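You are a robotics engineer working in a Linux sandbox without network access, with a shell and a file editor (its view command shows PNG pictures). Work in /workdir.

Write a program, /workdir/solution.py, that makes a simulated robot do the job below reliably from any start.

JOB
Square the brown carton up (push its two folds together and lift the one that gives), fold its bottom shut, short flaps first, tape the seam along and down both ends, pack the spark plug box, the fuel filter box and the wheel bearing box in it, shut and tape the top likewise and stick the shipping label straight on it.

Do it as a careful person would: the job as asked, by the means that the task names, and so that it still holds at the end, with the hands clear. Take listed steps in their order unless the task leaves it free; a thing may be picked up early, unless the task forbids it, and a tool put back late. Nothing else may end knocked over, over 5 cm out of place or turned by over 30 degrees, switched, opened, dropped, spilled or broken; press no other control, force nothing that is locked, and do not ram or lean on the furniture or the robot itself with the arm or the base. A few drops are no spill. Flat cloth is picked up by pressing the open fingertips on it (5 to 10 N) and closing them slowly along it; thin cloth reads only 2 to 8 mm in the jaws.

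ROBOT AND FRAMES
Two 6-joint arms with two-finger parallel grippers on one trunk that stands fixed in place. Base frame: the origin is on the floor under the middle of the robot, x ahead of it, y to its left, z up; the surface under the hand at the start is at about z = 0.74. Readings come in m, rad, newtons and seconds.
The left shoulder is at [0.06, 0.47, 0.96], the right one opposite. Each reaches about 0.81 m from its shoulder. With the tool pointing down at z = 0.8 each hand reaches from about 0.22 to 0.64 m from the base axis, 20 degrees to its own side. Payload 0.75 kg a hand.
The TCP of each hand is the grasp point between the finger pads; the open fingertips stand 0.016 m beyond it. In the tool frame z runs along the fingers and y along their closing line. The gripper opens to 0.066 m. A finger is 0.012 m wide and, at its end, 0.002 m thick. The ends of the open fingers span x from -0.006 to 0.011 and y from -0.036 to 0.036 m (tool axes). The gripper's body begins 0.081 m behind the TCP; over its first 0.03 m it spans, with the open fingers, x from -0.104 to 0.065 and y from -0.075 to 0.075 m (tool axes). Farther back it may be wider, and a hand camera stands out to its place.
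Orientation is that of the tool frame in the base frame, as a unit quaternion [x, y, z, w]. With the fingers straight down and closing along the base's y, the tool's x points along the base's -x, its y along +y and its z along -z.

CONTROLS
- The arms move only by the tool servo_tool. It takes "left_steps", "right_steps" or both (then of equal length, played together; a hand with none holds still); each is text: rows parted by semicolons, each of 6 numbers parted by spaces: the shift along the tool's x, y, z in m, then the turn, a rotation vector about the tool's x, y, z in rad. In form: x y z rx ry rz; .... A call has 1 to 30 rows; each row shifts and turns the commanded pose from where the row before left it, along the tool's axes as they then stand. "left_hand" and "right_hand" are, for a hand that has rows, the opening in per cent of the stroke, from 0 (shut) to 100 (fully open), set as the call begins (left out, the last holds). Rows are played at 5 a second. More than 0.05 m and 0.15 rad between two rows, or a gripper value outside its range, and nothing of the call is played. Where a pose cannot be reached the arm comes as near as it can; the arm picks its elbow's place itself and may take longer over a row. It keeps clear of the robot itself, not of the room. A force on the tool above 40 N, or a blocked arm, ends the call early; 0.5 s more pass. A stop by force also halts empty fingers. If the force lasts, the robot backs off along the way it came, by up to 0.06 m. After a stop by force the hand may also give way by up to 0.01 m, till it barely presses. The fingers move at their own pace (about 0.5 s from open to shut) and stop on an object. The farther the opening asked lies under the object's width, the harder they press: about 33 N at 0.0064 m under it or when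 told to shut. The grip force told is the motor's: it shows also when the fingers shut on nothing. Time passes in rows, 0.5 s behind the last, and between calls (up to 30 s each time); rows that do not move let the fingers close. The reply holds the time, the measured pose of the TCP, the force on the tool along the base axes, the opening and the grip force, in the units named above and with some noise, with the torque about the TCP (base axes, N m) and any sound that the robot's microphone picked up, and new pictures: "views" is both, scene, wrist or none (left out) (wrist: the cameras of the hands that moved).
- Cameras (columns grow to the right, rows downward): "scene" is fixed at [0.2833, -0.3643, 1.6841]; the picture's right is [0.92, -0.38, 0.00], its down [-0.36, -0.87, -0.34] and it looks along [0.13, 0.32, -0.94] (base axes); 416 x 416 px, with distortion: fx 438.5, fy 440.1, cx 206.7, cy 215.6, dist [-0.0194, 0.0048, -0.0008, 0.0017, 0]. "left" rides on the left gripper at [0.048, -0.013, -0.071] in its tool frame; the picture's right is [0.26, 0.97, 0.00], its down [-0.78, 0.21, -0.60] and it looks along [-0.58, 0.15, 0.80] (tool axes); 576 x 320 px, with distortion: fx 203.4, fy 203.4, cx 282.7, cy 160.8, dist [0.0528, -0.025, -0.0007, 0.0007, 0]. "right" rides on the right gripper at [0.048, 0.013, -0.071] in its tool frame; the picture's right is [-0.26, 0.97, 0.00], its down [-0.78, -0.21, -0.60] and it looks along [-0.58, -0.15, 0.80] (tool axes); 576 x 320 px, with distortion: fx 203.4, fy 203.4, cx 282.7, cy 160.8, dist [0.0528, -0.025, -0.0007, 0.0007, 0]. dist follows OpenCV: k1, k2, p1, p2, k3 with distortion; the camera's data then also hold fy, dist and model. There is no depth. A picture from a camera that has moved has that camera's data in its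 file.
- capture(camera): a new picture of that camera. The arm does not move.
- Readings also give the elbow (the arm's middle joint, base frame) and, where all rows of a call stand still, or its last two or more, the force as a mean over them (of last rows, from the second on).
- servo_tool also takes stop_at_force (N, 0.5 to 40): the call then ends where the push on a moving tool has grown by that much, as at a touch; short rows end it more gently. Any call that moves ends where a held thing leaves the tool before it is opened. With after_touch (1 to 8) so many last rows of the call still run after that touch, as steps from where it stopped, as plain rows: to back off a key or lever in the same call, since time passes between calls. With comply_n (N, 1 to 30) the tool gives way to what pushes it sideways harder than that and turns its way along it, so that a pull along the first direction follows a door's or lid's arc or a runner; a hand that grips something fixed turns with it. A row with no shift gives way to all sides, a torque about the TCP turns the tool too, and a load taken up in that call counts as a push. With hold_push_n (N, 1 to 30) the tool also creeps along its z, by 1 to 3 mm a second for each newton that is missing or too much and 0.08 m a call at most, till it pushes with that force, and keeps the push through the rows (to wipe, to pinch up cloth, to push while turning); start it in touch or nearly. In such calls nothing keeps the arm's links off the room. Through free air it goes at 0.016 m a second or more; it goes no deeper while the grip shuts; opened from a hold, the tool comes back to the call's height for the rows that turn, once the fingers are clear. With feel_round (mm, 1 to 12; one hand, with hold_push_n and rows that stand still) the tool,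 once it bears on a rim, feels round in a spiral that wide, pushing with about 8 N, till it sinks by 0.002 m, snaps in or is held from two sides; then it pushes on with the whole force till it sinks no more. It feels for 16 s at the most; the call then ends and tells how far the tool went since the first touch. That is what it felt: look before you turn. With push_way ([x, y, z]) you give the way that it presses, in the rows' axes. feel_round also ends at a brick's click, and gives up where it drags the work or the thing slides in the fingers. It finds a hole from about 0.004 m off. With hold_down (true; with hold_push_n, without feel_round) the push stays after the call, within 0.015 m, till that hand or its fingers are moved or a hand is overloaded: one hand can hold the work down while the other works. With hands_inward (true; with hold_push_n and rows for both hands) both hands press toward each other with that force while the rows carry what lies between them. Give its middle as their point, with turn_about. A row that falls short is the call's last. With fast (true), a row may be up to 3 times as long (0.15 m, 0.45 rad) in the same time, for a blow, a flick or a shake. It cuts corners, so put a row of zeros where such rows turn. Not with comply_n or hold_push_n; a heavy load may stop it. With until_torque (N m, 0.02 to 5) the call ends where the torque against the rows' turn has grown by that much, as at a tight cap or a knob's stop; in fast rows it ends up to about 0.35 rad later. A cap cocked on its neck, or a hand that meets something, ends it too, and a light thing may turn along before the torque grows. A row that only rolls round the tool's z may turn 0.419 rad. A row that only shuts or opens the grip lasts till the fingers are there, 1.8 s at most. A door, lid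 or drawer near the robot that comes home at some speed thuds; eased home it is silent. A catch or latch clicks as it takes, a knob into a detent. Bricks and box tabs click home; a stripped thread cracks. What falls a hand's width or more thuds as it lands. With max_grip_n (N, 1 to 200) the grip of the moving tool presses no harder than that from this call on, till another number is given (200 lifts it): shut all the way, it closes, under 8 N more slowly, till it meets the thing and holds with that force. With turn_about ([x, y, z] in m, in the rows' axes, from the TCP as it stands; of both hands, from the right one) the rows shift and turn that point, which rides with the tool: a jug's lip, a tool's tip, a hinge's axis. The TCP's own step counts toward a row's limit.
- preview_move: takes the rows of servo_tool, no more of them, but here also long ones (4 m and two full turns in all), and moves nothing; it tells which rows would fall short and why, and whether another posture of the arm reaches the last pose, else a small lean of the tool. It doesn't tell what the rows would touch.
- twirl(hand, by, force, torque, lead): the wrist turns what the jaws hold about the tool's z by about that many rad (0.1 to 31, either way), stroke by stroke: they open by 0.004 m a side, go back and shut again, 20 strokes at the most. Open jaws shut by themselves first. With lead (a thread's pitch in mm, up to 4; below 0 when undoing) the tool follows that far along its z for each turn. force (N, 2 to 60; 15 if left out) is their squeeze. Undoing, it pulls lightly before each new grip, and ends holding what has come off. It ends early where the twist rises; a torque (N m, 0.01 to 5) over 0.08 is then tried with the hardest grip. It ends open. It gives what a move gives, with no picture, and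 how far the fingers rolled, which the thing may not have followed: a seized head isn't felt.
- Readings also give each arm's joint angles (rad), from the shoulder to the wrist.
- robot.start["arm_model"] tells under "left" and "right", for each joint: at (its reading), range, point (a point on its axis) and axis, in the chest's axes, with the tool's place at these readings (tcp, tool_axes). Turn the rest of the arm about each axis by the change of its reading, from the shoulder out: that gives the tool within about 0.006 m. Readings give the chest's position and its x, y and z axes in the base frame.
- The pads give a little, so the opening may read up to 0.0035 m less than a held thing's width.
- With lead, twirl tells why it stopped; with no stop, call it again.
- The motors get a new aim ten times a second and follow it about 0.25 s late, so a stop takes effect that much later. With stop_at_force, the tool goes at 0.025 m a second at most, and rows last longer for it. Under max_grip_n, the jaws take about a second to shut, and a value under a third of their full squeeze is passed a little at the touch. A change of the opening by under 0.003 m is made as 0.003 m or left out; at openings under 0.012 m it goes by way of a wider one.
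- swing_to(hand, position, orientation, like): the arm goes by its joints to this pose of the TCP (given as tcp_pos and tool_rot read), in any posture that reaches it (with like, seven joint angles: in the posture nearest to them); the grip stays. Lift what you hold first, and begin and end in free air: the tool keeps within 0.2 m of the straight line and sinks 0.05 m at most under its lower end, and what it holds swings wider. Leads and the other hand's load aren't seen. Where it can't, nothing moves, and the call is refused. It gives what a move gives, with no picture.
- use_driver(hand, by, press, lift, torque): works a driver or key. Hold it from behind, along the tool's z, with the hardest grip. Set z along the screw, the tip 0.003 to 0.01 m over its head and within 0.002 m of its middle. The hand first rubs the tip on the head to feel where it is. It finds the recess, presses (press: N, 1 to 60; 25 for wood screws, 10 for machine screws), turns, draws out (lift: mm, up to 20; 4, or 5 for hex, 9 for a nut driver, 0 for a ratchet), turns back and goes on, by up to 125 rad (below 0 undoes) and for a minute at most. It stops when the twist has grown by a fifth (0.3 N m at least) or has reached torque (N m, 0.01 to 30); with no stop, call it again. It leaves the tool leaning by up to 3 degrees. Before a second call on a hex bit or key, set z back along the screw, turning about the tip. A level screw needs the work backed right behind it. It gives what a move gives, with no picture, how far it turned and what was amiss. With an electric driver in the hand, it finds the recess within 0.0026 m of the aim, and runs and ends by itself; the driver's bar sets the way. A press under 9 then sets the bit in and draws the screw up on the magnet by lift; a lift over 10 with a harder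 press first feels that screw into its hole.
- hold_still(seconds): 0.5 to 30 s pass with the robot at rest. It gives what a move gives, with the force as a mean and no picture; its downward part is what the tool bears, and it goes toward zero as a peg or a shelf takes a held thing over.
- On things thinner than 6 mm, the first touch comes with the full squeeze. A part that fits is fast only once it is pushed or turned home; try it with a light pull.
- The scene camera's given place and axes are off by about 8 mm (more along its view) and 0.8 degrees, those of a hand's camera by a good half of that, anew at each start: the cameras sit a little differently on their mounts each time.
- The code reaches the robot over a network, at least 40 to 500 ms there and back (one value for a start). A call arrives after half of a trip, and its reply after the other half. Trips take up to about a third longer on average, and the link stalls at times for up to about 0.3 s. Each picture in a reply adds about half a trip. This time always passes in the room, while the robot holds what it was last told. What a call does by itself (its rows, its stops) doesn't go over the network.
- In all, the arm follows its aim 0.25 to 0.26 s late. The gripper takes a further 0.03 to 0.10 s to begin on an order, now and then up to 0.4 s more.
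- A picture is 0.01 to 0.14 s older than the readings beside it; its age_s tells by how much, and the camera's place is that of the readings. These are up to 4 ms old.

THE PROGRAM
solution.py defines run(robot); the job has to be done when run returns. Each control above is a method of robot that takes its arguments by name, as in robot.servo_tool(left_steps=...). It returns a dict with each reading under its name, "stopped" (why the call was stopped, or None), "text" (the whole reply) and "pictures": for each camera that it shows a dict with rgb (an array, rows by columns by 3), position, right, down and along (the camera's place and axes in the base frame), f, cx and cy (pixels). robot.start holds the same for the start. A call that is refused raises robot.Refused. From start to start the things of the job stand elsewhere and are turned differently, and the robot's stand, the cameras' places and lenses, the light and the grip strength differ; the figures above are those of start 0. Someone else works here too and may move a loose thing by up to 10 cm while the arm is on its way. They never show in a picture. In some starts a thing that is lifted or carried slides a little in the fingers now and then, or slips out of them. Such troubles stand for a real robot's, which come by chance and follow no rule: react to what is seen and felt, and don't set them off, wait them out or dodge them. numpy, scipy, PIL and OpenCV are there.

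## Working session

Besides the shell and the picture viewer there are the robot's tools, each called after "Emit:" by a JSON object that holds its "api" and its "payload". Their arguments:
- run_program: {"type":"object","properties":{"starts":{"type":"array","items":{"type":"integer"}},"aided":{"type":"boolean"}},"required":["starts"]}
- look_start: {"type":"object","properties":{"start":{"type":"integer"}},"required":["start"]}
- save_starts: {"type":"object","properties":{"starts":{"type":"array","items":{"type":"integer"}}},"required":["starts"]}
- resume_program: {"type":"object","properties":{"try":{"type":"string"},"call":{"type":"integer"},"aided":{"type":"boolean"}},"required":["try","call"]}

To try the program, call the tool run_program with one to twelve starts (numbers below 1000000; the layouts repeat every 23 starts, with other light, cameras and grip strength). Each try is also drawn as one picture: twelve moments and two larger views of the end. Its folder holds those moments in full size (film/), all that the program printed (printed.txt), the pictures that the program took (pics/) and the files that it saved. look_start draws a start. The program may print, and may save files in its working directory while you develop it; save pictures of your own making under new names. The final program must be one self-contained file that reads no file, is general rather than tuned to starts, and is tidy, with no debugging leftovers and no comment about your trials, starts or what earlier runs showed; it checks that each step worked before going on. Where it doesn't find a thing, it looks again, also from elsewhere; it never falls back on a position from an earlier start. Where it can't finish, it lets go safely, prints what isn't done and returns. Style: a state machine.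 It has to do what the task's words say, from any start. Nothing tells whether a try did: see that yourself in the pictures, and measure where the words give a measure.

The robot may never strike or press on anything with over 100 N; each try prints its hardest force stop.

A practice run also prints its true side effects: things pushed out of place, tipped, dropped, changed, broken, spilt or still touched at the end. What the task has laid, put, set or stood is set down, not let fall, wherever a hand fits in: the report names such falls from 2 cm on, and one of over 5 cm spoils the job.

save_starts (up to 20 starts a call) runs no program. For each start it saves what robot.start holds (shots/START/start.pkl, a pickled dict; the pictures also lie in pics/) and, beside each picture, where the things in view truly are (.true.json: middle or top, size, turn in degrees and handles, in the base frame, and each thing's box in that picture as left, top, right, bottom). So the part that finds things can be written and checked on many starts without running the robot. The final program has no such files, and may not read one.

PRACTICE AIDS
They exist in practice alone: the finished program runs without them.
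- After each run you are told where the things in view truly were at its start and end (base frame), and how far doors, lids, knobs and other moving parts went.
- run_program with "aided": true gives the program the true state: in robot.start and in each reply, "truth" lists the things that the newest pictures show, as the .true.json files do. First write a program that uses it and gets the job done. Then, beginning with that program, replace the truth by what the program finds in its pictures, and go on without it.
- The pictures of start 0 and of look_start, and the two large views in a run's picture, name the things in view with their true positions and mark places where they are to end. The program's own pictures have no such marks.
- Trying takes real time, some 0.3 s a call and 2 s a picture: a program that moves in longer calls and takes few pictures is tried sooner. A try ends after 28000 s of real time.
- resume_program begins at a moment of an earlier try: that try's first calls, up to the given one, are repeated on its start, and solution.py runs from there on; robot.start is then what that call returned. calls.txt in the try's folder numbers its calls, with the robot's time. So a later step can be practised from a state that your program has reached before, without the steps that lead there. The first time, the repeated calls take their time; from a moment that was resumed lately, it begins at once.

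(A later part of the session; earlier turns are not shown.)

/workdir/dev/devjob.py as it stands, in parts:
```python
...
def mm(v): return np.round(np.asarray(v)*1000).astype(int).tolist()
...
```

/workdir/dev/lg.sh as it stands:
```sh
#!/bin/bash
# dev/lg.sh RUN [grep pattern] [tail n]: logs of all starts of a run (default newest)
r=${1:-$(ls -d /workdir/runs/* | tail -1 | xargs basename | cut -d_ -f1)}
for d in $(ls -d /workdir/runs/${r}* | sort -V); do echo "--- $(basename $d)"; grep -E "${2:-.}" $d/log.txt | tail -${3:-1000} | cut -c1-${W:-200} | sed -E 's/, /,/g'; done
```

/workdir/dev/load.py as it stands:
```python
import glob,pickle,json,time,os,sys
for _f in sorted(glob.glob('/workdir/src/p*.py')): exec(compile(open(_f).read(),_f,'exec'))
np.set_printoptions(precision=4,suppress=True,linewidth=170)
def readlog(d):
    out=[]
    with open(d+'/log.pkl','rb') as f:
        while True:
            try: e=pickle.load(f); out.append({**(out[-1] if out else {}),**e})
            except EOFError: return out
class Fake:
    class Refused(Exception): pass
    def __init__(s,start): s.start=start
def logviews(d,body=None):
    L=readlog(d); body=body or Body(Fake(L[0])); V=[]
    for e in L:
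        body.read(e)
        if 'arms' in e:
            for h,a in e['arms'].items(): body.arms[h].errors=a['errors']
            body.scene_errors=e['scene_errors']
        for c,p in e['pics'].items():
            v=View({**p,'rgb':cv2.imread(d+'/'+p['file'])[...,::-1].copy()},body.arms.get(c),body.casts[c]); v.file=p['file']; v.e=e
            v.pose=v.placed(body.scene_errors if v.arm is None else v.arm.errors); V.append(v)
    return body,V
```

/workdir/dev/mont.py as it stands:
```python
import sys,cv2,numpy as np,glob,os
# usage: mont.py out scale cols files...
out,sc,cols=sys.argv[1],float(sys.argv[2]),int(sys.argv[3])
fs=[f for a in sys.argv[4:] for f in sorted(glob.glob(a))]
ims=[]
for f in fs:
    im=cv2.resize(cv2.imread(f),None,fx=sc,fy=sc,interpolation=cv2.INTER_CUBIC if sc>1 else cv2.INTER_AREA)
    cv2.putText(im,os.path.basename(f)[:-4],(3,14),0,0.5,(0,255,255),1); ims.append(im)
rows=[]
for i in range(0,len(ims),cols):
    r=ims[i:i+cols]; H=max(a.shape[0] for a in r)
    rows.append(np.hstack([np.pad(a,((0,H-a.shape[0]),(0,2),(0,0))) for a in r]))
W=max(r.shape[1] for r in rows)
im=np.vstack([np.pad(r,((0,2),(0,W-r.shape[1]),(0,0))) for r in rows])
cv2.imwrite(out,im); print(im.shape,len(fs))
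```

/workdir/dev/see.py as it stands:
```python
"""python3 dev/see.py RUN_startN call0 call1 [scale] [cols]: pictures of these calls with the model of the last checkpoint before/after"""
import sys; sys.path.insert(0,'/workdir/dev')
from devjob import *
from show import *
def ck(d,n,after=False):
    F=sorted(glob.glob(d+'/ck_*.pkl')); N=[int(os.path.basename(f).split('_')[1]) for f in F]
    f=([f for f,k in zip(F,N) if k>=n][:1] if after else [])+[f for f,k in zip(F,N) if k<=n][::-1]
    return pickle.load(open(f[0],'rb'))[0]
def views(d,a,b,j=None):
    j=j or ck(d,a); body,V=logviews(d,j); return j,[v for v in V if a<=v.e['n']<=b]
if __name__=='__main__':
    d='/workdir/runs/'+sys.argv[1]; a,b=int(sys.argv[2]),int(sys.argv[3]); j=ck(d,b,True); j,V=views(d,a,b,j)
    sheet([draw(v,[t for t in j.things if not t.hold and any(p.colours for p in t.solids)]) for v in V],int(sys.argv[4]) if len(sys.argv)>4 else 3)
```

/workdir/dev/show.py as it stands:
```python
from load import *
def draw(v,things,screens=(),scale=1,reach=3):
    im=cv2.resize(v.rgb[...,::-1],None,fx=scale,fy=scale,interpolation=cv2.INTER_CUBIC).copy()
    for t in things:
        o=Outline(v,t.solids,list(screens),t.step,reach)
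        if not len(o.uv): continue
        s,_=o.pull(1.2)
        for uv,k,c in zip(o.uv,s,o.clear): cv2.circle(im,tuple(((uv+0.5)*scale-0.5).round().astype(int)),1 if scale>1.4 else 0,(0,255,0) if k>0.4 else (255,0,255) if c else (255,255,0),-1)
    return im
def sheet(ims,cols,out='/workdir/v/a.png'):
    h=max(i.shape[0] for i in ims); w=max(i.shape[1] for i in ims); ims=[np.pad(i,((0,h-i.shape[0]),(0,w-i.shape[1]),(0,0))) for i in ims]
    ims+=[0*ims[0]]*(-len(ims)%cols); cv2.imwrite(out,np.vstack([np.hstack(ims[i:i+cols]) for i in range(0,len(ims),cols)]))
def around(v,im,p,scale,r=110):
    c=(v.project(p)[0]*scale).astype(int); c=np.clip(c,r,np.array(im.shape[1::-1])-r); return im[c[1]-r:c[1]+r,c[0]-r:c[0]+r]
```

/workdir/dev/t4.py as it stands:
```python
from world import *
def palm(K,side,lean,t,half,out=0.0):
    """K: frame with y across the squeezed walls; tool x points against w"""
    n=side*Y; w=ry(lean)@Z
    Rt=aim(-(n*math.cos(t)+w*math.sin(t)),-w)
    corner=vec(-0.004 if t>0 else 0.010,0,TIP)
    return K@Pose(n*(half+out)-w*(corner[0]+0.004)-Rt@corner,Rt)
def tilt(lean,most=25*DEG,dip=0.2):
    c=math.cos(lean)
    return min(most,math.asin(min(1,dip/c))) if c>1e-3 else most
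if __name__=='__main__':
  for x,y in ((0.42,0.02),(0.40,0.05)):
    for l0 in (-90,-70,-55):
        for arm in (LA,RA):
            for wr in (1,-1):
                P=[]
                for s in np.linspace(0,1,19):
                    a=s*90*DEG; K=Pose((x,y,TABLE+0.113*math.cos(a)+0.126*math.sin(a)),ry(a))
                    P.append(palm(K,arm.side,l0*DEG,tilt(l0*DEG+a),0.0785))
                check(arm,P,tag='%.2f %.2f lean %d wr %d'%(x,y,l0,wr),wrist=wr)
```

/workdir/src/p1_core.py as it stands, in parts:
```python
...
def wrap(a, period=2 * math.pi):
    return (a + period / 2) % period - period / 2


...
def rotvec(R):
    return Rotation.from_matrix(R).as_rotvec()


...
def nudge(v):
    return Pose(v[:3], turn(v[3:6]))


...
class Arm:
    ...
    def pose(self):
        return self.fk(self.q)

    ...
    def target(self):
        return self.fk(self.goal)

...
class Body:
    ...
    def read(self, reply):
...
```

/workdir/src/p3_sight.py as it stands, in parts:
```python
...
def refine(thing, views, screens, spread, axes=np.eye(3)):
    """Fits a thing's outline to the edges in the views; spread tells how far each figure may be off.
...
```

Emit:
{"api": "resume_program", "payload": {"try": "088_start0", "call": 148, "aided": true}}

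```text
start 0: the program ran to its end; ended at 275 s after 54 calls; force stops 0; side effects: pk gun is still touched; pk carton back bottom is still touched; pk carton front bottom is still touched; picture: runs/089_start0/film.png
truly, at the start (base frame, m): spark plug box middle [0.336, -0.331, 0.759], turned -89.0 degrees; brown carton inside top [0.417, 0.081, 0.818], turned -82.0 degrees; fuel filter box middle [0.412, -0.354, 0.763], turned -89.0 degrees; wheel bearing box middle [0.414, -0.244, 0.758], turned -89.0 degrees; shipping label middle [0.541, -0.316, 0.821], turned -89.0 degrees; brown carton left bottom flap middle [0.372, 0.11, 0.748], turned to 0.0 degrees (shut 90.0, open 0.0); brown carton front bottom flap middle [0.373, 0.075, 0.742], turned to 0.0 degrees (shut 90.0, open 0.0); spares board middle [0.46, -0.298, 0.743], turned -89.0 degrees; label feeder middle [0.567, -0.316, 0.783], turned -89.0 degrees; brown carton left wall middle [0.456, 0.121, 0.748], turned to 2.0 degrees (shut 90.0, open 0.0); brown carton back bottom flap middle [0.393, -0.074, 0.751], turned to 0.0 degrees (shut 90.0, open 0.0); brown carton back wall middle [0.481, -0.062, 0.751], turned to 178.0 degrees (shut 90.0, open 0.0); brown carton left top flap middle [0.541, 0.132, 0.748], turned to 0.0 degrees (shut 90.0, open 0.0); brown carton front top flap middle [0.549, 0.098, 0.742], turned to 0.0 degrees (shut 90.0, open 0.0); brown carton back top flap middle [0.569, -0.05, 0.751], turned to 0.0 degrees (shut 90.0, open 0.0); red tape gun middle [0.501, 0.325, 0.775], turned 0.0 degrees
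truly, at the end (base frame, m): brown carton middle [0.354, 0.089, 0.866], turned -146.0 degrees; spark plug box middle [0.336, -0.331, 0.759], turned -89.0 degrees; brown carton inside top [0.397, 0.025, 0.911], turned -146.0 degrees; fuel filter box middle [0.412, -0.354, 0.763], turned -89.0 degrees; wheel bearing box middle [0.414, -0.244, 0.758], turned -89.0 degrees; shipping label middle [0.541, -0.316, 0.821], turned -89.0 degrees; brown carton back bottom flap middle [0.413, -0.01, 0.917], turned to 90.3 degrees (shut 90.0, open 0.0); brown carton front bottom flap middle [0.376, 0.058, 0.917], turned to 90.3 degrees (shut 90.0, open 0.0); brown carton left bottom flap middle [0.455, 0.066, 0.913], turned to 90.0 degrees (shut 90.0, open 0.0); red tape gun middle [0.188, -0.125, 0.993], turned 26.0 degrees; brown carton right bottom flap middle [0.334, -0.019, 0.913], turned to 90.1 degrees (shut 90.0, open 0.0); brown carton back wall middle [0.434, -0.042, 0.866], turned to 92.6 degrees (shut 90.0, open 0.0); brown carton right wall middle [0.301, -0.039, 0.866], turned to 87.4 degrees (shut 90.0, open 0.0); brown carton right top flap middle [0.301, -0.038, 0.782], turned to 0.2 degrees (shut 90.0, open 0.0); tape gun board middle [0.503, 0.325, 0.743], turned -90.0 degrees; carton leaflet middle [0.77, -0.011, 0.873], turned -84.0 degrees
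truly, parts that move: brown carton left bottom flap turns from 90 (shut) to 0 (open) degrees: 0 at the start, 0 to 153.2 on the way, 90 at the end; brown carton front bottom flap turns from 90 (shut) to 0 (open) degrees: 0 at the start, -20 to 90.3 on the way, 90.3 at the end; brown carton left wall turns from 90 (shut) to 0 (open) degrees: 2 at the start, 2 to 92.9 on the way, 87.4 at the end; brown carton back bottom flap turns from 90 (shut) to 0 (open) degrees: 0 at the start, -22.9 to 90.3 on the way, 90.3 at the end; brown carton back wall turns from 90 (shut) to 0 (open) degrees: 178 at the start, 87.1 to 178 on the way, 92.6 at the end; brown carton left top flap turns from 90 (shut) to 0 (open) degrees: 0 at the start, 0 to 0 on the way, 0 at the end; brown carton front top flap turns from 90 (shut) to 0 (open) degrees: 0 at the start, 0 to 0.9 on the way, 0.4 at the end; brown carton back top flap turns from 90 (shut) to 0 (open) degrees: 0 at the start, 0 to 2.9 on the way, 1.2 at the end
```

```bash
cd /workdir && dev/lg.sh "" . 70
```

```text
--- 089_start0
RESUMED (np.float64(0.0),'088_start0','ck_148_fold_long.pkl')
== fold_long bottom call 148 t204
 156 fit carton ok v3 0.71/632 d2,0.6 [392,21,865] h33.4 [-1,89,89,-19,-22] TRUE [393,22,866] h32.8 s-1.1 Bb-23 Fb-20 Lb89 Rb88
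 158 tr [-22.125,0.0,0.02] l[0,1,-1] F[0,-1,5] r[0,-1,0] F[4,0,4] TRUE [393,22,866] h32.8 s-1.1 Bb-23 Fb-20 Lb89 Rb88
 158 exp a flap does not give: l[0,1,-1] F[0,-1,5] r[0,-1,0] F[4,0,4]
 162 tr [-5.448] l[0,-1,-2] F[-9,8,-2] r[-1,2,-3] F[3,-2,-5] TRUE [394,24,866] h33.5 s2.6 Bb-4 Lb89 Rb88
 164 tr [20.583] l[0,-1,-1] F[-9,10,1] r[0,3,4] F[4,-2,4] TRUE [394,24,866] h33.7 s2.3 Bb19 Fb21 Lb89 Rb88
 166 tr [46.614] l[0,1,0] F[-9,11,3] r[2,-2,2] F[2,-5,8] TRUE [394,24,866] h33.7 s2.3 Bb39 Fb46 Lb89 Rb88
 168 tr [72.646] l[0,1,-1] F[-8,10,5] r[1,-1,3] F[4,-2,10] TRUE [394,23,866] h33.5 s2.1 Bb67 Fb71 Lb89 Rb89
 170 tr [90.0] l[1,-1,2] F[1,1,9] r[1,1,3] F[3,2,9] TRUE [396,22,866] h33.9 s2.5 Bb86 Fb86 Lb90 Rb90
 170 exp a flap does not give: l[1,-1,2] F[1,1,9] r[1,1,3] F[3,2,9]
 174 exp the long flaps are not: r[-2,0,-2] F[1,1,20]
 177 fit carton ok v2 0.68/384 d2,0.9 [394,22,865] h34.3 [-2,90,90,91,90] TRUE [394,23,866] h33.9 s2.5 Bb90 Fb90 Lb90 Rb90
== fetch_gun bottom call 178 t234
 181 fit tape g ok v2 0.61/210 d0,0.1 [641,274,775] h0.1 TRUE [501,325,775] y0
 186 fit tape g ok v2 0.65/225 d2,0.2 [642,276,775] h0.3 TRUE [501,325,775] y0
== tape bottom call 191 t257
TROUBLE tape bottom call 199 the tape did not stick to the near end ['p8_job.py",line 49,in tape']
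TRUE [394,23,866] h33.9 s2.5 Bb90 Fb90 Lb90 Rb90
END t274 wall 105 calls 202
```

```bash
cd /workdir && cat > dev/calls.py <<'E'
"""python3 dev/calls.py RUN a b: per-call hand errors, forces, sounds"""
import sys; sys.path.insert(0,'/workdir/dev')
from see import *
d='/workdir/runs/'+sys.argv[1]; a,b=int(sys.argv[2]),int(sys.argv[3]); j=ck(d,b)
for e in readlog(d):
    if a<=e['n']<=b and e['call']!='capture' and 'arms' in e:
        j.read(e); o=[]
        for h,arm in j.arms.items():
            arm.goal=e['arms'][h]['goal']
            if h+'_steps' in e['kw'] or e['kw'].get('hand')==h or len(sys.argv)>4: o.append('%s%s e%s F%s p%s w%.0f'%(h[0],mm(arm.target.p),mm(arm.pose.p-arm.target.p),np.round(arm.force).astype(int).tolist(),np.round(e['arms'][h]['push']).astype(int).tolist(),arm.width*1000))
        print(e['n'],e['call'][:5],'t%.0f'%e['clock'],' '.join(o).replace(', ',','),[l for l in e['text'].splitlines() if l.startswith('heard')] or '',e.get('stopped') or '')
E
python3 dev/calls.py 089_start0 188 200; python3 dev/mont.py v/a.png 1.5 2 runs/089_start0/p020[0-2]*.png; cat dev/e36.py; sed -n 1,200p dev/steps.py | grep -n "def " 
```

```text
188 servo t248 l[452,309,776] e[0,0,-1] F[2,1,12] p[0,0,0] w23  
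189 hold_ t250   
190 servo t255 l[448,390,831] e[-1,0,-3] F[-6,-3,2] p[0,0,2] w22  
191 servo t257 l[448,390,930] e[-1,1,-2] F[6,1,-11] p[0,0,0] w22  
192 servo t264 l[159,-136,1115] e[18,64,5] F[0,10,-4] p[0,0,0] w22  
193 servo t265 l[159,-136,1115] e[2,0,-1] F[1,11,-4] p[0,0,0] w22  
194 servo t268 l[158,-137,1000] e[0,-1,-2] F[0,-1,1] p[0,0,0] w22  
195 servo t269 l[158,-137,1000] e[-1,0,-4] F[-1,-12,-11] p[0,0,0] w22  
196 servo t270 l[158,-137,1000] e[-3,-1,0] F[-1,-12,-10] p[0,0,0] w22  
197 servo t270 l[158,-137,1000] e[2,1,1] F[0,1,-1] p[0,0,0] w22  
198 servo t272 l[168,-130,1000] e[0,0,1] F[-6,-15,-9] p[4,3,0] w22  
199 servo t274 l[168,-130,1040] e[2,0,1] F[-5,-2,-12] p[4,3,1] w22  
(1108, 1492, 3) 3
from harness import *
from steps import *
from e35 import gun,H
def roll(K,x,z,lean,fx=0,fz=0):
    G=gun_at(K,x,z,lean); F=K.R@vec(fx,0,fz); P=G@H
    M=(np.cross(G.p-P.p,F)+np.cross(G@COM-P.p,3.8*Z))@P.R[:,2]
    return P@Pose(R=rz(2.5*DEG*M)),F
@guarded
def run(robot):
    b,st=begin(robot,'071_start20/before'); L,R=b.left,b.right; P=(L,R); K=st.K; b.heard=[]
    def go(ks,speed=0.035,**kw):
        A=[roll(K,*k) for k in ks]; b.move({L:[a[0] for a in A]},speed=speed,spin=0.35,push={L:[a[1] for a in A]},**kw)
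    def see(t,*c): snap(b,t,*c); gun(b,K)
    def tell(t): rep(b,t); gun(b,K)
    W=0.1255; T=0.0643
    go([(-W,0.002,-40),(-W,0.002,-40,5)],0.015); tell('pressed')
    go([(-W,0.007,-40,5,1),(-W,0.05,-40,5,1)]); tell('up')
    go([(-W,0.062,-38,2,1),(-0.123,0.074,-32,0,1),(-0.106,0.072,-18,0.5,0)],0.025); see('over'); mark(b,st,'over')
    go([(-0.106,T,-15),(-0.106,T,-15,0,-11)],0.015); tell('down')
    go([(-0.1,T,-15,1,-11),(-0.088,T,-15,1,-11)]); see('top'); mark(b,st,'top')
    b.press({R:0*Z}); b.move({R:[R.target.back(0.05).shifted(0.02*Z),side_hold(K,-0.02,-0.06).back(0.04)]}); see('free')
    b.move({R:side_hold(K,-0.02,-0.06)},speed=0.04); b.press({R:-20*Z}); tell('side')
    go([(0.0,T,-8,1,-10)]); tell('mid')
    go([(0.06,T,0,1,-9),(0.104,T,20,1,-6)]); see('end'); mark(b,st,'end')
    go([(0.125,0.064,25,1,0),(0.1335,0.052,35,0,-1),(0.1335,0.044,55,0,-1),(0.13,0.038,72,0,-0.5)],0.02); tell('corner')
    go([(W,0.038,72),(W,0.038,72,-7.5,0)],0.02); tell('pressed')
    go([(W,0.033,72,-7.5,-1),(W,0.002,72,-7.5,-1)],0.02); see('laid'); mark(b,st,'laid')
    for th in (50,44,38,32,26,20,14):
        go([(W,0.002,th,-3,-0.5)]); tell('lean %d'%th)
        if 'snap' in b.heard: break
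    see('cut'); go([(W+0.025,0.005,th+5)]); go([(0.17,0.09,35)],0.1); see('away'); mark(b,st,'away')
3:def short2(K,side,d,h,y,tau,lean,width=STROKE):
10:def level(K,side,d,h,pitch,x=0.0):
29:def arc(a,r): a*=DEG; return r*math.sin(a)-0.0035*math.cos(a), r*math.cos(a)+0.0035*math.sin(a)
30:def FF(a,r,M=0.22): a*=DEG; return -M/r*math.cos(a),-M/r*math.sin(a)
31:def touch(R,point,normal,at=0.0):
35:def slant(heading,tau,up=-1):
38:def lflap(K,side,x,a,r,tau=50,off=0.0):
41:def straddle(K,x,y,width,tau=50,lift=0.0):
46:def gun_at(K,x,z,lean,y=0.0): return K@Pose((x,y,z),ry(lean*DEG)@GUN)
49:def rolled(G,a,lift=0.0):
51:def cyl(c,r): return np.array([(c[0]+r*math.cos(t),c[1]+r*math.sin(t),z) for t in np.arange(0,6.28,0.2) for z in (-0.027,0,0.027)])
55:def track(s):
59:def lay(K,H,s,lean,N,drag=1.0,off=0.0):
64:def side_hold(K,x,y=-0.06,depth=0.0):
66:def palm2(K,side,lean,t,out=0.0):
70:def gentle(lean): return min(25*DEG,math.asin(min(1,0.2/math.cos(lean))))
71:def tumble_path(A,B,before,after,lean,grasp=(0,0,0)):
77:def slide_path(A,B,lean,t0,t1): return [(A.toward(B,s),lean,t0+s*(t1-t0)) for s in np.linspace(0,1,6)]
78:def splay(K,side,a,r=0.058,tau=33):
83:def pinch(B,yaw,lean,along=0.0,depth=0.011):
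87:def fold_short(K,side,a,r,tau=25):
92:def fold_long(K,side,a,r,x=0.03):
96:def nip(F,x,z,tilt,cam=1,y=0.0):
```

View /workdir/v/a.png

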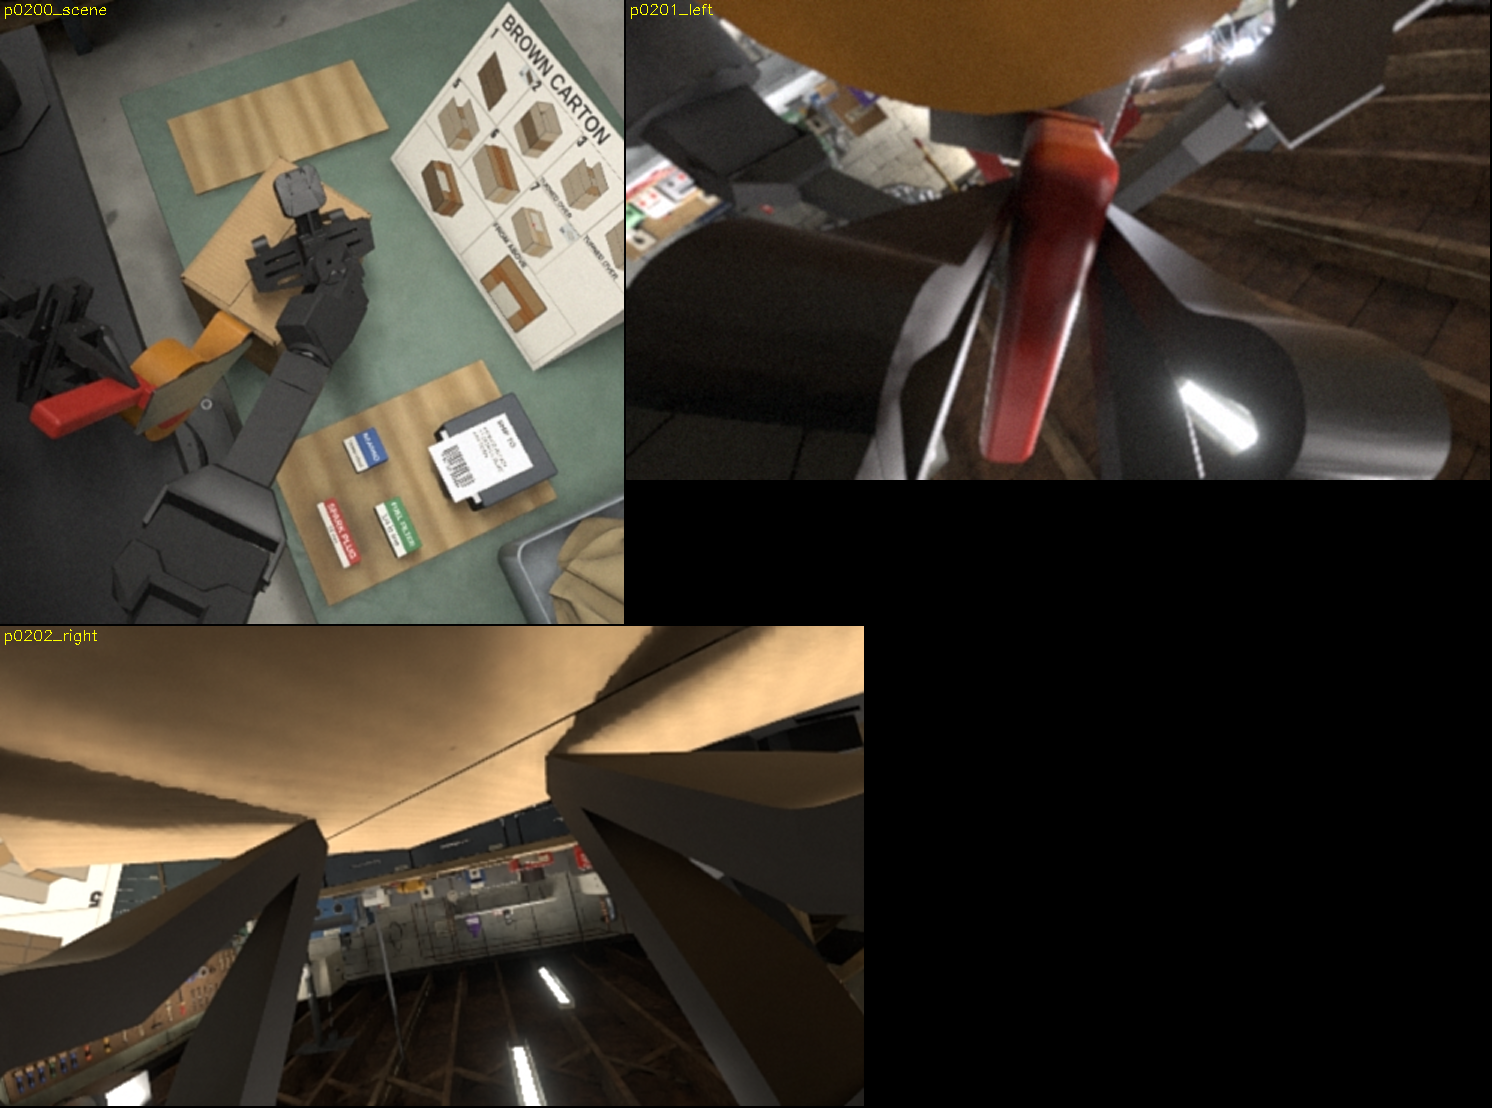

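```bash
cd /workdir && cat dev/e35.py; sed -n 44,66p dev/steps.py; python3 - <<'E'
import sys; sys.path.insert(0,'/workdir/dev')
from see import *
for e in readlog('/workdir/runs/089_start0'):
    for t in e.get('truth') or []:
        if 'gun' in t['name'] and 'board' not in t['name'] and e['n'] in (181,199,200): print(e['n'],t)
E
```

```text
from harness import *
from steps import *
from e34 import where
H=Pose((0,0,0.007))@HG
def gun(b,K):
    t=b.robot.fresh.get('red tape gun'); G=b.left.pose@H.inv(); k=K.inv()@G
    say('     roller',k.p.round(4),'lean %.1f'%(math.atan2(-k.R[0,0],-k.R[2,0])/DEG),'off',t and ((vec(*t['centre'])-G@vec(-0.141,0.05,0))*1000).round(),t and (t['yaw'],t['tilt']),'w',b.left.width)
@guarded
def run(robot):
    b,st=begin(robot,'068_start20/released'); L,R=b.left,b.right; P=(L,R); K=flat(0.4263,-0.0025,25*DEG,0.7923)
    def go(f,ks,speed=0.04,load=1): b.move({a:[f(K,a.side,*k)[0] for k in ks] for a in P},speed=speed,push={a:[load*f(K,a.side,*k)[1] for k in ks] for a in P})
    A=K.shifted(0.025*Z); B=flat(0.425,0.015,42*DEG,A.p[2]); T=35*DEG; G={L:(0,35*DEG),R:(-20*DEG,50*DEG)}
    def follow(S,F,speed=0.08,out=0):
        b.move({a:[palm2(k,a.side,*G[a],out) for k,l,t in S] for a in P},speed=speed,spin=0.45,push={a:[-a.side*F*k.R[:,1] for k,l,t in S] for a in P})
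    b.move({a:a.target.shifted(0.08*Z+0.06*a.side*K.R[:,1]) for a in P})
    b.sweep({a:a.ik(palm2(A,a.side,*G[a],0.05).shifted(0.12*Z),-a.side) for a in P},left_hand=100,right_hand=100)
    follow([(A,0,T)],0,out=0.02); b.settle(*P); follow([(A,0,T)],0,0.03); b.press({a:-a.side*7*A.R[:,1] for a in P})
    follow(slide_path(A,B,0,T,T)[1:],7,0.05); snap(b,'steered'); follow([(B,0,T)],0); follow([(B,0,T)],0,out=0.025)
    b.move({a:a.target.shifted(0.12*Z) for a in P},left_hand=0,right_hand=0); snap(b,'off'); K=st.K=where(b); say(K.p,K.yaw/DEG); mark(b,st,'steered')
    for a in P: a.drift*=0; b.swing(a,a.ik(fold_long(K,a.side,0,0.057)[0].back(0.03).shifted(0.06*Z),1))
    go(fold_long,[(10,0.057)],0.08,0); b.settle(*P)
    for A in ((25,40,60),(75,90)): go(fold_long,[(x,0.056) for x in A])
    snap(b,'shut'); mark(b,st,'shut')
    b.move({R:straddle(K,0.03,-0.015,0.066,lift=0.008)},speed=0.005,right_hand=100); b.move({R:[straddle(K,0.03,-0.003,0.066,lift=0.008),straddle(K,0.03,0,0.066)]},speed=0.02); rep(b,'straddle')
    b.press({R:-16*Z,L:0*Z}); b.move({L:L.target.back(0.1).shifted(0.05*Z)},left_hand=100); snap(b,'held','scene','left','right'); mark(b,st,'held')
    G1=G0.shifted(vec(0.002,-0.002,0)); g=(rolled(G1,7)@HG).shifted(-0.005*Z)
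    b.sweep({L:REST}); b.sweep({L:L.ik(g.back(0.12),-1)}); b.move({L:g.back(0.06)},left_hand=70); b.settle(L)
    b.move({L:g},speed=0.05); b.settle(L); b.grip(L,0.0); b.call('hold_still',seconds=0.5)
    b.move({L:[rolled(G1,a,0.001)@HG for a in range(15,86,10)]},speed=0.06,spin=0.4,push={L:1.5*Z})
    L.load=(0.38,H.inv()@COM); L.probe=H.inv().p
    b.move({L:rolled(G1,85,0.1)@HG},speed=0.06,push={L:0*Z})
    b.move({L:[gun_at(flat(0.5,0.36,0),0,0.92,-40)@H,gun_at(flat(0.36,0.2,25*DEG),0,0.93,-35)@H,gun_at(K,-0.14,0.12,-38)@H]}); snap(b,'hang'); gun(b,K); mark(b,st,'hang')
    def go(ks,speed=0.035,**kw):
        A=[lay(K,H,*k) for k in ks]; b.move({L:[a[0] for a in A]},speed=speed,spin=0.35,push={L:[a[1] for a in A]},**kw)
    def see(t): snap(b,t); gun(b,K)
    go([(-0.178,-40,0,0,0.012)],0.06); b.settle(L); see('before'); mark(b,st,'before')
    go([(-0.178,-40,0,0,0.0),(-0.178,-40,5,0,-0.002)],0.015); see('pressed')
    go([(-0.173,-40,5,0.3),(-0.1315,-40,5,0.3)]); see('up'); mark(b,st,'up')
    return K@P
GUN=np.column_stack([-Z,-X,Y])
def gun_at(K,x,z,lean,y=0.0): return K@Pose((x,y,z),ry(lean*DEG)@GUN)
G0=Pose((0.620,0.290,0.775))
HG=G0.inv()@tip_at(vec(0.442,0.323,0.753),DOWN)
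def rolled(G,a,lift=0.0):
    piv=Pose((0,0.113,-0.027)); return (G@piv@Pose(R=rx(-a*DEG))@piv.inv()).shifted(lift*Z)
def cyl(c,r): return np.array([(c[0]+r*math.cos(t),c[1]+r*math.sin(t),z) for t in np.arange(0,6.28,0.2) for z in (-0.027,0,0.027)])
GUNP=np.vstack([cyl((-0.106,0.06),0.053),cyl((0,0),0.012),lattice((-0.295,0.0225,-0.018),(-0.165,0.0435,0.018),0.01)])
HG=G0.inv()@tip_at(vec(0.430,0.323,0.755),DOWN@rz(math.pi))
COM=vec(-0.115,0.05,0)
def track(s):
    """roller centre (x,z), outward normal angle; s = length along the card from the middle of the top"""
    r=0.012; a=0.1125; top=0.0523; sg=np.sign(s) or 1; u=abs(s); ph=np.clip((u-a)/r,0,math.pi/2)
    return sg*(min(u,a)+(r+0.001)*math.sin(ph)),top+r*math.cos(ph)-max(0,u-a-r*math.pi/2),sg*ph
def lay(K,H,s,lean,N,drag=1.0,off=0.0):
    x,z,ph=track(s); n=K.R@vec(math.sin(ph),0,math.cos(ph)); t=K.R@vec(math.cos(ph),0,-math.sin(ph))
    G=gun_at(K,x,z,lean).shifted(off*n); F=-N*n+drag*(0.25*N+1.0)*t; P=G@H
    M=(np.cross(G.p-P.p,F)+np.cross(G@COM-P.p,3.8*Z))@P.R[:,2]
    return P@Pose(R=rz(2.5*DEG*M)),F
def side_hold(K,x,y=-0.06,depth=0.0):
    return K@touch(slant(90,50),vec(x,y,0.0523-depth),Z)
def palm2(K,side,lean,t,out=0.0):
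181 {'name': 'red tape gun', 'centre': [0.501, 0.325, 0.775], 'size': [0.307, 0.125, 0.058], 'yaw': 0.0, 'tilt': 0, 'foot_top_z': [0.746, 0.804], 'handles': [[0.408, 0.308, 0.775]]}
199 {'name': 'red tape gun', 'centre': [0.188, -0.125, 0.993], 'size': [0.307, 0.125, 0.058], 'yaw': 26.0, 'tilt': 94, 'foot_top_z': [0.833, 1.153], 'handles': [[0.146, -0.143, 1.076]]}
200 {'name': 'red tape gun', 'centre': [0.188, -0.125, 0.993], 'size': [0.307, 0.125, 0.058], 'yaw': 26.0, 'tilt': 94, 'foot_top_z': [0.833, 1.153], 'handles': [[0.146, -0.143, 1.076]]}
```

```bash
cd /workdir && cat > dev/t61.py <<'E'
import sys; sys.path.insert(0,'/workdir/dev')
from see import *
from scipy.optimize import least_squares
d='/workdir/runs/'+sys.argv[1]; j=ck(d,int(sys.argv[3])); 
hold=j.gun.hold or GUN_GRIP.inv()
for e in readlog(d):
    if not int(sys.argv[2])<=e['n']<=int(sys.argv[3]): continue
    j.read(e)
    for t in e.get('truth') or []:
        if t['name']=='red tape gun':
            G=j.left.pose@hold; K=j.carton.pose
            c=G@vec(-0.141,0.05,0); h=G@vec(-0.234,0.033,0)
            print(e['n'],e['call'][:5],'centre off (gun axes)',mm(G.R.T@(vec(*t['centre'])-c)),'handle off',mm(G.R.T@(vec(*t['handles'][0])-h)),'yaw/tilt',t['yaw'],t['tilt'],'model %.0f %.0f'%(G.yaw/DEG,math.acos(G.R[2,2])/DEG),'z',t['foot_top_z'],'roller',mm(K.inv()@G.p))
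E
python3 dev/t61.py 089_start0 181 200; python3 dev/see.py 089_start0 200 201 2
```

```text
181 captu centre off (gun axes) [-33, -9, -98] handle off [119, 81, -88] yaw/tilt 0.0 0 model 140 20 z [0.746, 0.804] roller [230, 336, 48]
182 servo centre off (gun axes) [1, 2, -66] handle off [1, 3, -69] yaw/tilt 0.0 0 model 0 10 z [0.746, 0.804] roller [353, 80, -16]
183 swing centre off (gun axes) [3, 0, -66] handle off [3, 1, -69] yaw/tilt 0.0 0 model 0 10 z [0.746, 0.804] roller [353, 82, -18]
184 servo centre off (gun axes) [0, 1, -66] handle off [0, 1, -69] yaw/tilt 0.0 0 model -0 10 z [0.746, 0.804] roller [353, 78, -17]
185 captu centre off (gun axes) [0, 1, -66] handle off [0, 1, -69] yaw/tilt 0.0 0 model -0 10 z [0.746, 0.804] roller [353, 78, -17]
186 captu centre off (gun axes) [0, 1, -66] handle off [0, 1, -69] yaw/tilt 0.0 0 model -0 10 z [0.746, 0.804] roller [353, 78, -17]
187 servo centre off (gun axes) [1, 0, 5] handle off [1, 0, 2] yaw/tilt 0.0 0 model 0 10 z [0.746, 0.804] roller [347, 70, -87]
188 servo centre off (gun axes) [1, -1, 4] handle off [0, -2, 3] yaw/tilt 0.0 1 model 0 10 z [0.745, 0.806] roller [349, 71, -86]
189 hold_ centre off (gun axes) [2, -2, 6] handle off [0, -2, 3] yaw/tilt 0.0 1 model 0 10 z [0.745, 0.806] roller [349, 71, -87]
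190 servo centre off (gun axes) [1, -2, -4] handle off [2, -2, 3] yaw/tilt 9.0 85 model 14 85 z [0.743, 0.88] roller [428, 203, -9]
191 servo centre off (gun axes) [1, -2, -5] handle off [1, -2, 3] yaw/tilt 9.0 85 model 14 85 z [0.846, 0.978] roller [428, 204, 94]
192 servo centre off (gun axes) [-1, 0, -3] handle off [-2, -1, 6] yaw/tilt 24.0 94 model 32 90 z [0.911, 1.233] roller [-90, 38, 124]
193 servo centre off (gun axes) [-2, 0, -2] handle off [-2, -1, 5] yaw/tilt 26.0 94 model 34 90 z [0.905, 1.227] roller [-138, -1, 119]
194 servo centre off (gun axes) [-2, -1, -2] handle off [-2, -1, 5] yaw/tilt 27.0 94 model 35 90 z [0.793, 1.111] roller [-137, 0, 9]
195 servo centre off (gun axes) [-2, 0, -3] handle off [-2, -1, 5] yaw/tilt 27.0 93 model 35 90 z [0.79, 1.108] roller [-137, 1, 7]
196 servo centre off (gun axes) [0, 0, -3] handle off [-1, -1, 5] yaw/tilt 27.0 93 model 34 90 z [0.794, 1.111] roller [-140, 1, 11]
197 servo centre off (gun axes) [-2, -1, -2] handle off [-2, -1, 6] yaw/tilt 27.0 94 model 34 90 z [0.796, 1.113] roller [-134, 0, 12]
198 servo centre off (gun axes) [-2, 0, -3] handle off [-2, -3, 6] yaw/tilt 26.0 94 model 34 90 z [0.795, 1.113] roller [-122, -1, 15]
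199 servo centre off (gun axes) [-2, 2, -3] handle off [0, -4, 5] yaw/tilt 26.0 94 model 34 90 z [0.833, 1.153] roller [-118, -2, 57]
200 captu centre off (gun axes) [-2, 2, -3] handle off [0, -4, 5] yaw/tilt 26.0 94 model 34 90 z [0.833, 1.153] roller [-118, -2, 57]
```

```bash
cd /workdir && for r in 071 072 073; do ls -d runs/${r}*; grep -E "roller|heard|^[0-9]+ " runs/${r}*/log.txt | cut -c1-130 | sed -E 's/\|.*//' | tail -32; done
```

```text
runs/071_start20
466 20 l e[1, 0, 1] F[0, 12, 0] w22 r e[-3, -1, -2] F[-4, -2, 22] w66 
     roller [-0.1364 -0.0001  0.0067] lean -40.1 off [-2.  1.  2.] (38.0, 92) w 0.0218
  #467 heard: rip
468 pressed l e[0, 0, -4] F[-3, -18, -11] w22 r e[-3, -1, -3] F[-3, -2, 22] w66 
     roller [-0.12   -0.0003  0.0076] lean -42.1 off [-3. -1.  1.] (39.0, 92) w 0.0223
  #469 heard: rip
470 up l e[3, 1, -7] F[-3, -14, -12] w22 r e[-3, 0, -2] F[-2, -2, 22] w66 
     roller [-0.1167  0.0002  0.0531] lean -43.0 off [-4. -1.  0.] (39.0, 92) w 0.0224
  #471 heard: rip
473 top l e[-5, -2, -26] F[-1, -16, -9] w23 r e[-3, 0, -2] F[0, 0, 23] w66 
     roller [-0.1084  0.0112  0.033 ] lean -10.5 off [-5. -3.  0.] (42.0, 90) w 0.0228
runs/072_start20
479 mid l e[0, 1, -3] F[3, -9, 0] w22 r e[-2, 0, -2] F[-4, -3, 21] w66 
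     roller [0.0003 0.0023 0.0614] lean -7.9 off [-1.  3.  0.] (36.0, 91) w 0.0219
  #480 heard: rip, rip, rip
481 end l e[0, -1, 0] F[-10, 4, 3] w22 r e[-2, 1, -2] F[-3, -2, 21] w66 
     roller [ 0.1075 -0.0004  0.0636] lean 18.8 off [-3.  2.  1.] (-140.0, 90) w 0.0218
483 corner l e[-1, 0, -1] F[-11, 2, 2] w22 r e[-3, 1, -2] F[-1, 0, 21] w66 
     roller [0.1294 0.0019 0.0367] lean 72.0 off [-5. -0.  2.] (-140.0, 90) w 0.0218
  #484 heard: rip
484 pressed l e[-2, -3, -5] F[15, 3, -10] w23 r e[-3, 1, -2] F[-2, -1, 22] w66 
     roller [0.118  0.0012 0.04  ] lean 74.4 off [-4. -0. -3.] (-140.0, 90) w 0.0231
  #485 heard: rip, snap, rip
486 laid l e[-3, -6, -1] F[-7, 7, 3] w23 r e[-3, 1, -2] F[-2, -1, 22] w66 
     roller [0.1167 0.0018 0.006 ] lean 73.8 off [-4. -0. -4.] (-140.0, 90) w 0.0231
487 lean 50 l e[-4, -6, -8] F[11, -2, -12] w23 r e[-3, 1, -2] F[-1, 0, 23] w66 
     roller [0.1106 0.0027 0.0007] lean 52.9 off [-2.  1. -4.] (-141.0, 89) w 0.0231
488 lean 44 l e[-4, -6, -8] F[12, -3, -12] w23 r e[-3, 1, -2] F[-1, 0, 22] w66 
     roller [0.1094 0.0019 0.0004] lean 47.2 off [-1.  2. -3.] (-141.0, 89) w 0.0231
489 lean 38 l e[-3, -3, -6] F[12, -2, -11] w23 r e[-3, 1, -2] F[0, 0, 22] w66 
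     roller [0.1119 0.0021 0.0015] lean 41.2 off [-1.  3. -3.] (-141.0, 89) w 0.0231
490 lean 32 l e[0, -1, -4] F[12, -2, -10] w23 r e[-3, 1, -2] F[0, 0, 22] w66 
     roller [0.1157 0.0001 0.0023] lean 35.0 off [-1.  3. -3.] (-140.0, 90) w 0.0231
491 lean 26 l e[2, 0, 0] F[13, -2, -7] w23 r e[-3, 1, -2] F[-1, 0, 22] w66 
     roller [ 0.1188 -0.0012  0.0046] lean 28.6 off [ 1.  5. -3.] (-139.0, 90) w 0.0231
492 lean 20 l e[3, 3, 4] F[13, -1, -6] w23 r e[-3, 2, -2] F[0, 0, 22] w66 
     roller [ 0.1217 -0.0017  0.0075] lean 22.4 off [ 0.  4. -2.] (-138.0, 90) w 0.0231
493 lean 14 l e[5, 5, 7] F[13, -1, -4] w23 r e[-3, 2, -2] F[0, -1, 23] w66 
     roller [ 0.1252 -0.0023  0.0095] lean 16.2 off [ 0.  5. -1.] (-135.0, 90) w 0.0231
494 cut l e[5, 5, 7] F[13, -1, -4] w23 r e[-3, 2, -2] F[0, -1, 23] w66 
     roller [ 0.1252 -0.0023  0.0095] lean 16.2 off [ 0.  5. -1.] (-135.0, 90) w 0.0231
  #496 heard: snap
497 away l e[1, 1, -6] F[0, 0, -11] w22 r e[-3, 2, -1] F[-1, 0, 21] w66 
     roller [0.1694 0.0013 0.0853] lean 35.6 off [-2.  1. -1.] (-139.0, 90) w 0.0219
runs/073_start20
```

```bash
cd /workdir && cat >> dev/devjob.py <<'E'
def true_gun(t,G):
    from scipy.optimize import least_squares
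    def f(x):
        P=G@nudge(x)
        return np.r_[(P@vec(-0.141,0.05,0)-t['centre'])/0.0005,(P@vec(-0.234,0.033,0)-t['handles'][0])/0.0005,(math.acos(P.R[2,2])/DEG-t['tilt'])/0.4,wrap(P.yaw-t['yaw']*DEG)/DEG/0.4*np.hypot(*P.R[:2,0]),x[3:]/0.1]
    return G@nudge(least_squares(f,np.zeros(6)).x)
def gun_off(G,P):
    D=G.inv()@P; return '%s %s'%(mm(D.p),np.round(rotvec(D.R)/DEG,1).tolist())
E
cat > dev/t62.py <<'E'
import sys; sys.path.insert(0,'/workdir/dev')
from see import *
d='/workdir/runs/089_start0'; j,V=views(d,200,201)
gun=j.gun; G=j.left.pose@gun.hold
t=[t for t in V[0].e['truth'] if t['name']=='red tape gun'][0]; TG=true_gun(t,G); print('true',gun_off(G,TG)); out=[]
for vs in (V[1:],V[:1],V):
  for sp in ((0.006,0.003,0.02,0.03,0.12,0.02),):
    gun.pose=G; r=refine(gun,vs,[],sp,G.R); print(len(vs),r,gun_off(G,gun.pose)); 
    if len(vs)==1: out.append(draw(vs[0],[gun]))
gun.pose=TG; out+=[draw(v,[gun]) for v in V[::-1]]
sheet(out,2)
E
python3 dev/t62.py; cat dev/show.py
```

```text
true [0, 11, -16] [0.1, 5.1, 3.8]
1 (np.float64(0.18421052631578946), np.int64(38)) [0, 0, -10] [-0.0, 2.7, 0.3]
1 (np.float64(0.35714285714285715), np.int64(28)) [-3, 2, -19] [-0.5, 6.2, -0.0]
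2 (np.float64(0.2413793103448276), np.int64(58)) [-1, 4, -17] [-0.3, 5.9, 0.4]
from load import *
def draw(v,things,screens=(),scale=1,reach=3):
    im=cv2.resize(v.rgb[...,::-1],None,fx=scale,fy=scale,interpolation=cv2.INTER_CUBIC).copy()
    for t in things:
        o=Outline(v,t.solids,list(screens),t.step,reach)
        if not len(o.uv): continue
        s,_=o.pull(1.2)
        for uv,k,c in zip(o.uv,s,o.clear): cv2.circle(im,tuple(((uv+0.5)*scale-0.5).round().astype(int)),1 if scale>1.4 else 0,(0,255,0) if k>0.4 else (255,0,255) if c else (255,255,0),-1)
    return im
def sheet(ims,cols,out='/workdir/v/a.png'):
    h=max(i.shape[0] for i in ims); w=max(i.shape[1] for i in ims); ims=[np.pad(i,((0,h-i.shape[0]),(0,w-i.shape[1]),(0,0))) for i in ims]
    ims+=[0*ims[0]]*(-len(ims)%cols); cv2.imwrite(out,np.vstack([np.hstack(ims[i:i+cols]) for i in range(0,len(ims),cols)]))
def around(v,im,p,scale,r=110):
    c=(v.project(p)[0]*scale).astype(int); c=np.clip(c,r,np.array(im.shape[1::-1])-r); return im[c[1]-r:c[1]+r,c[0]-r:c[0]+r]
```

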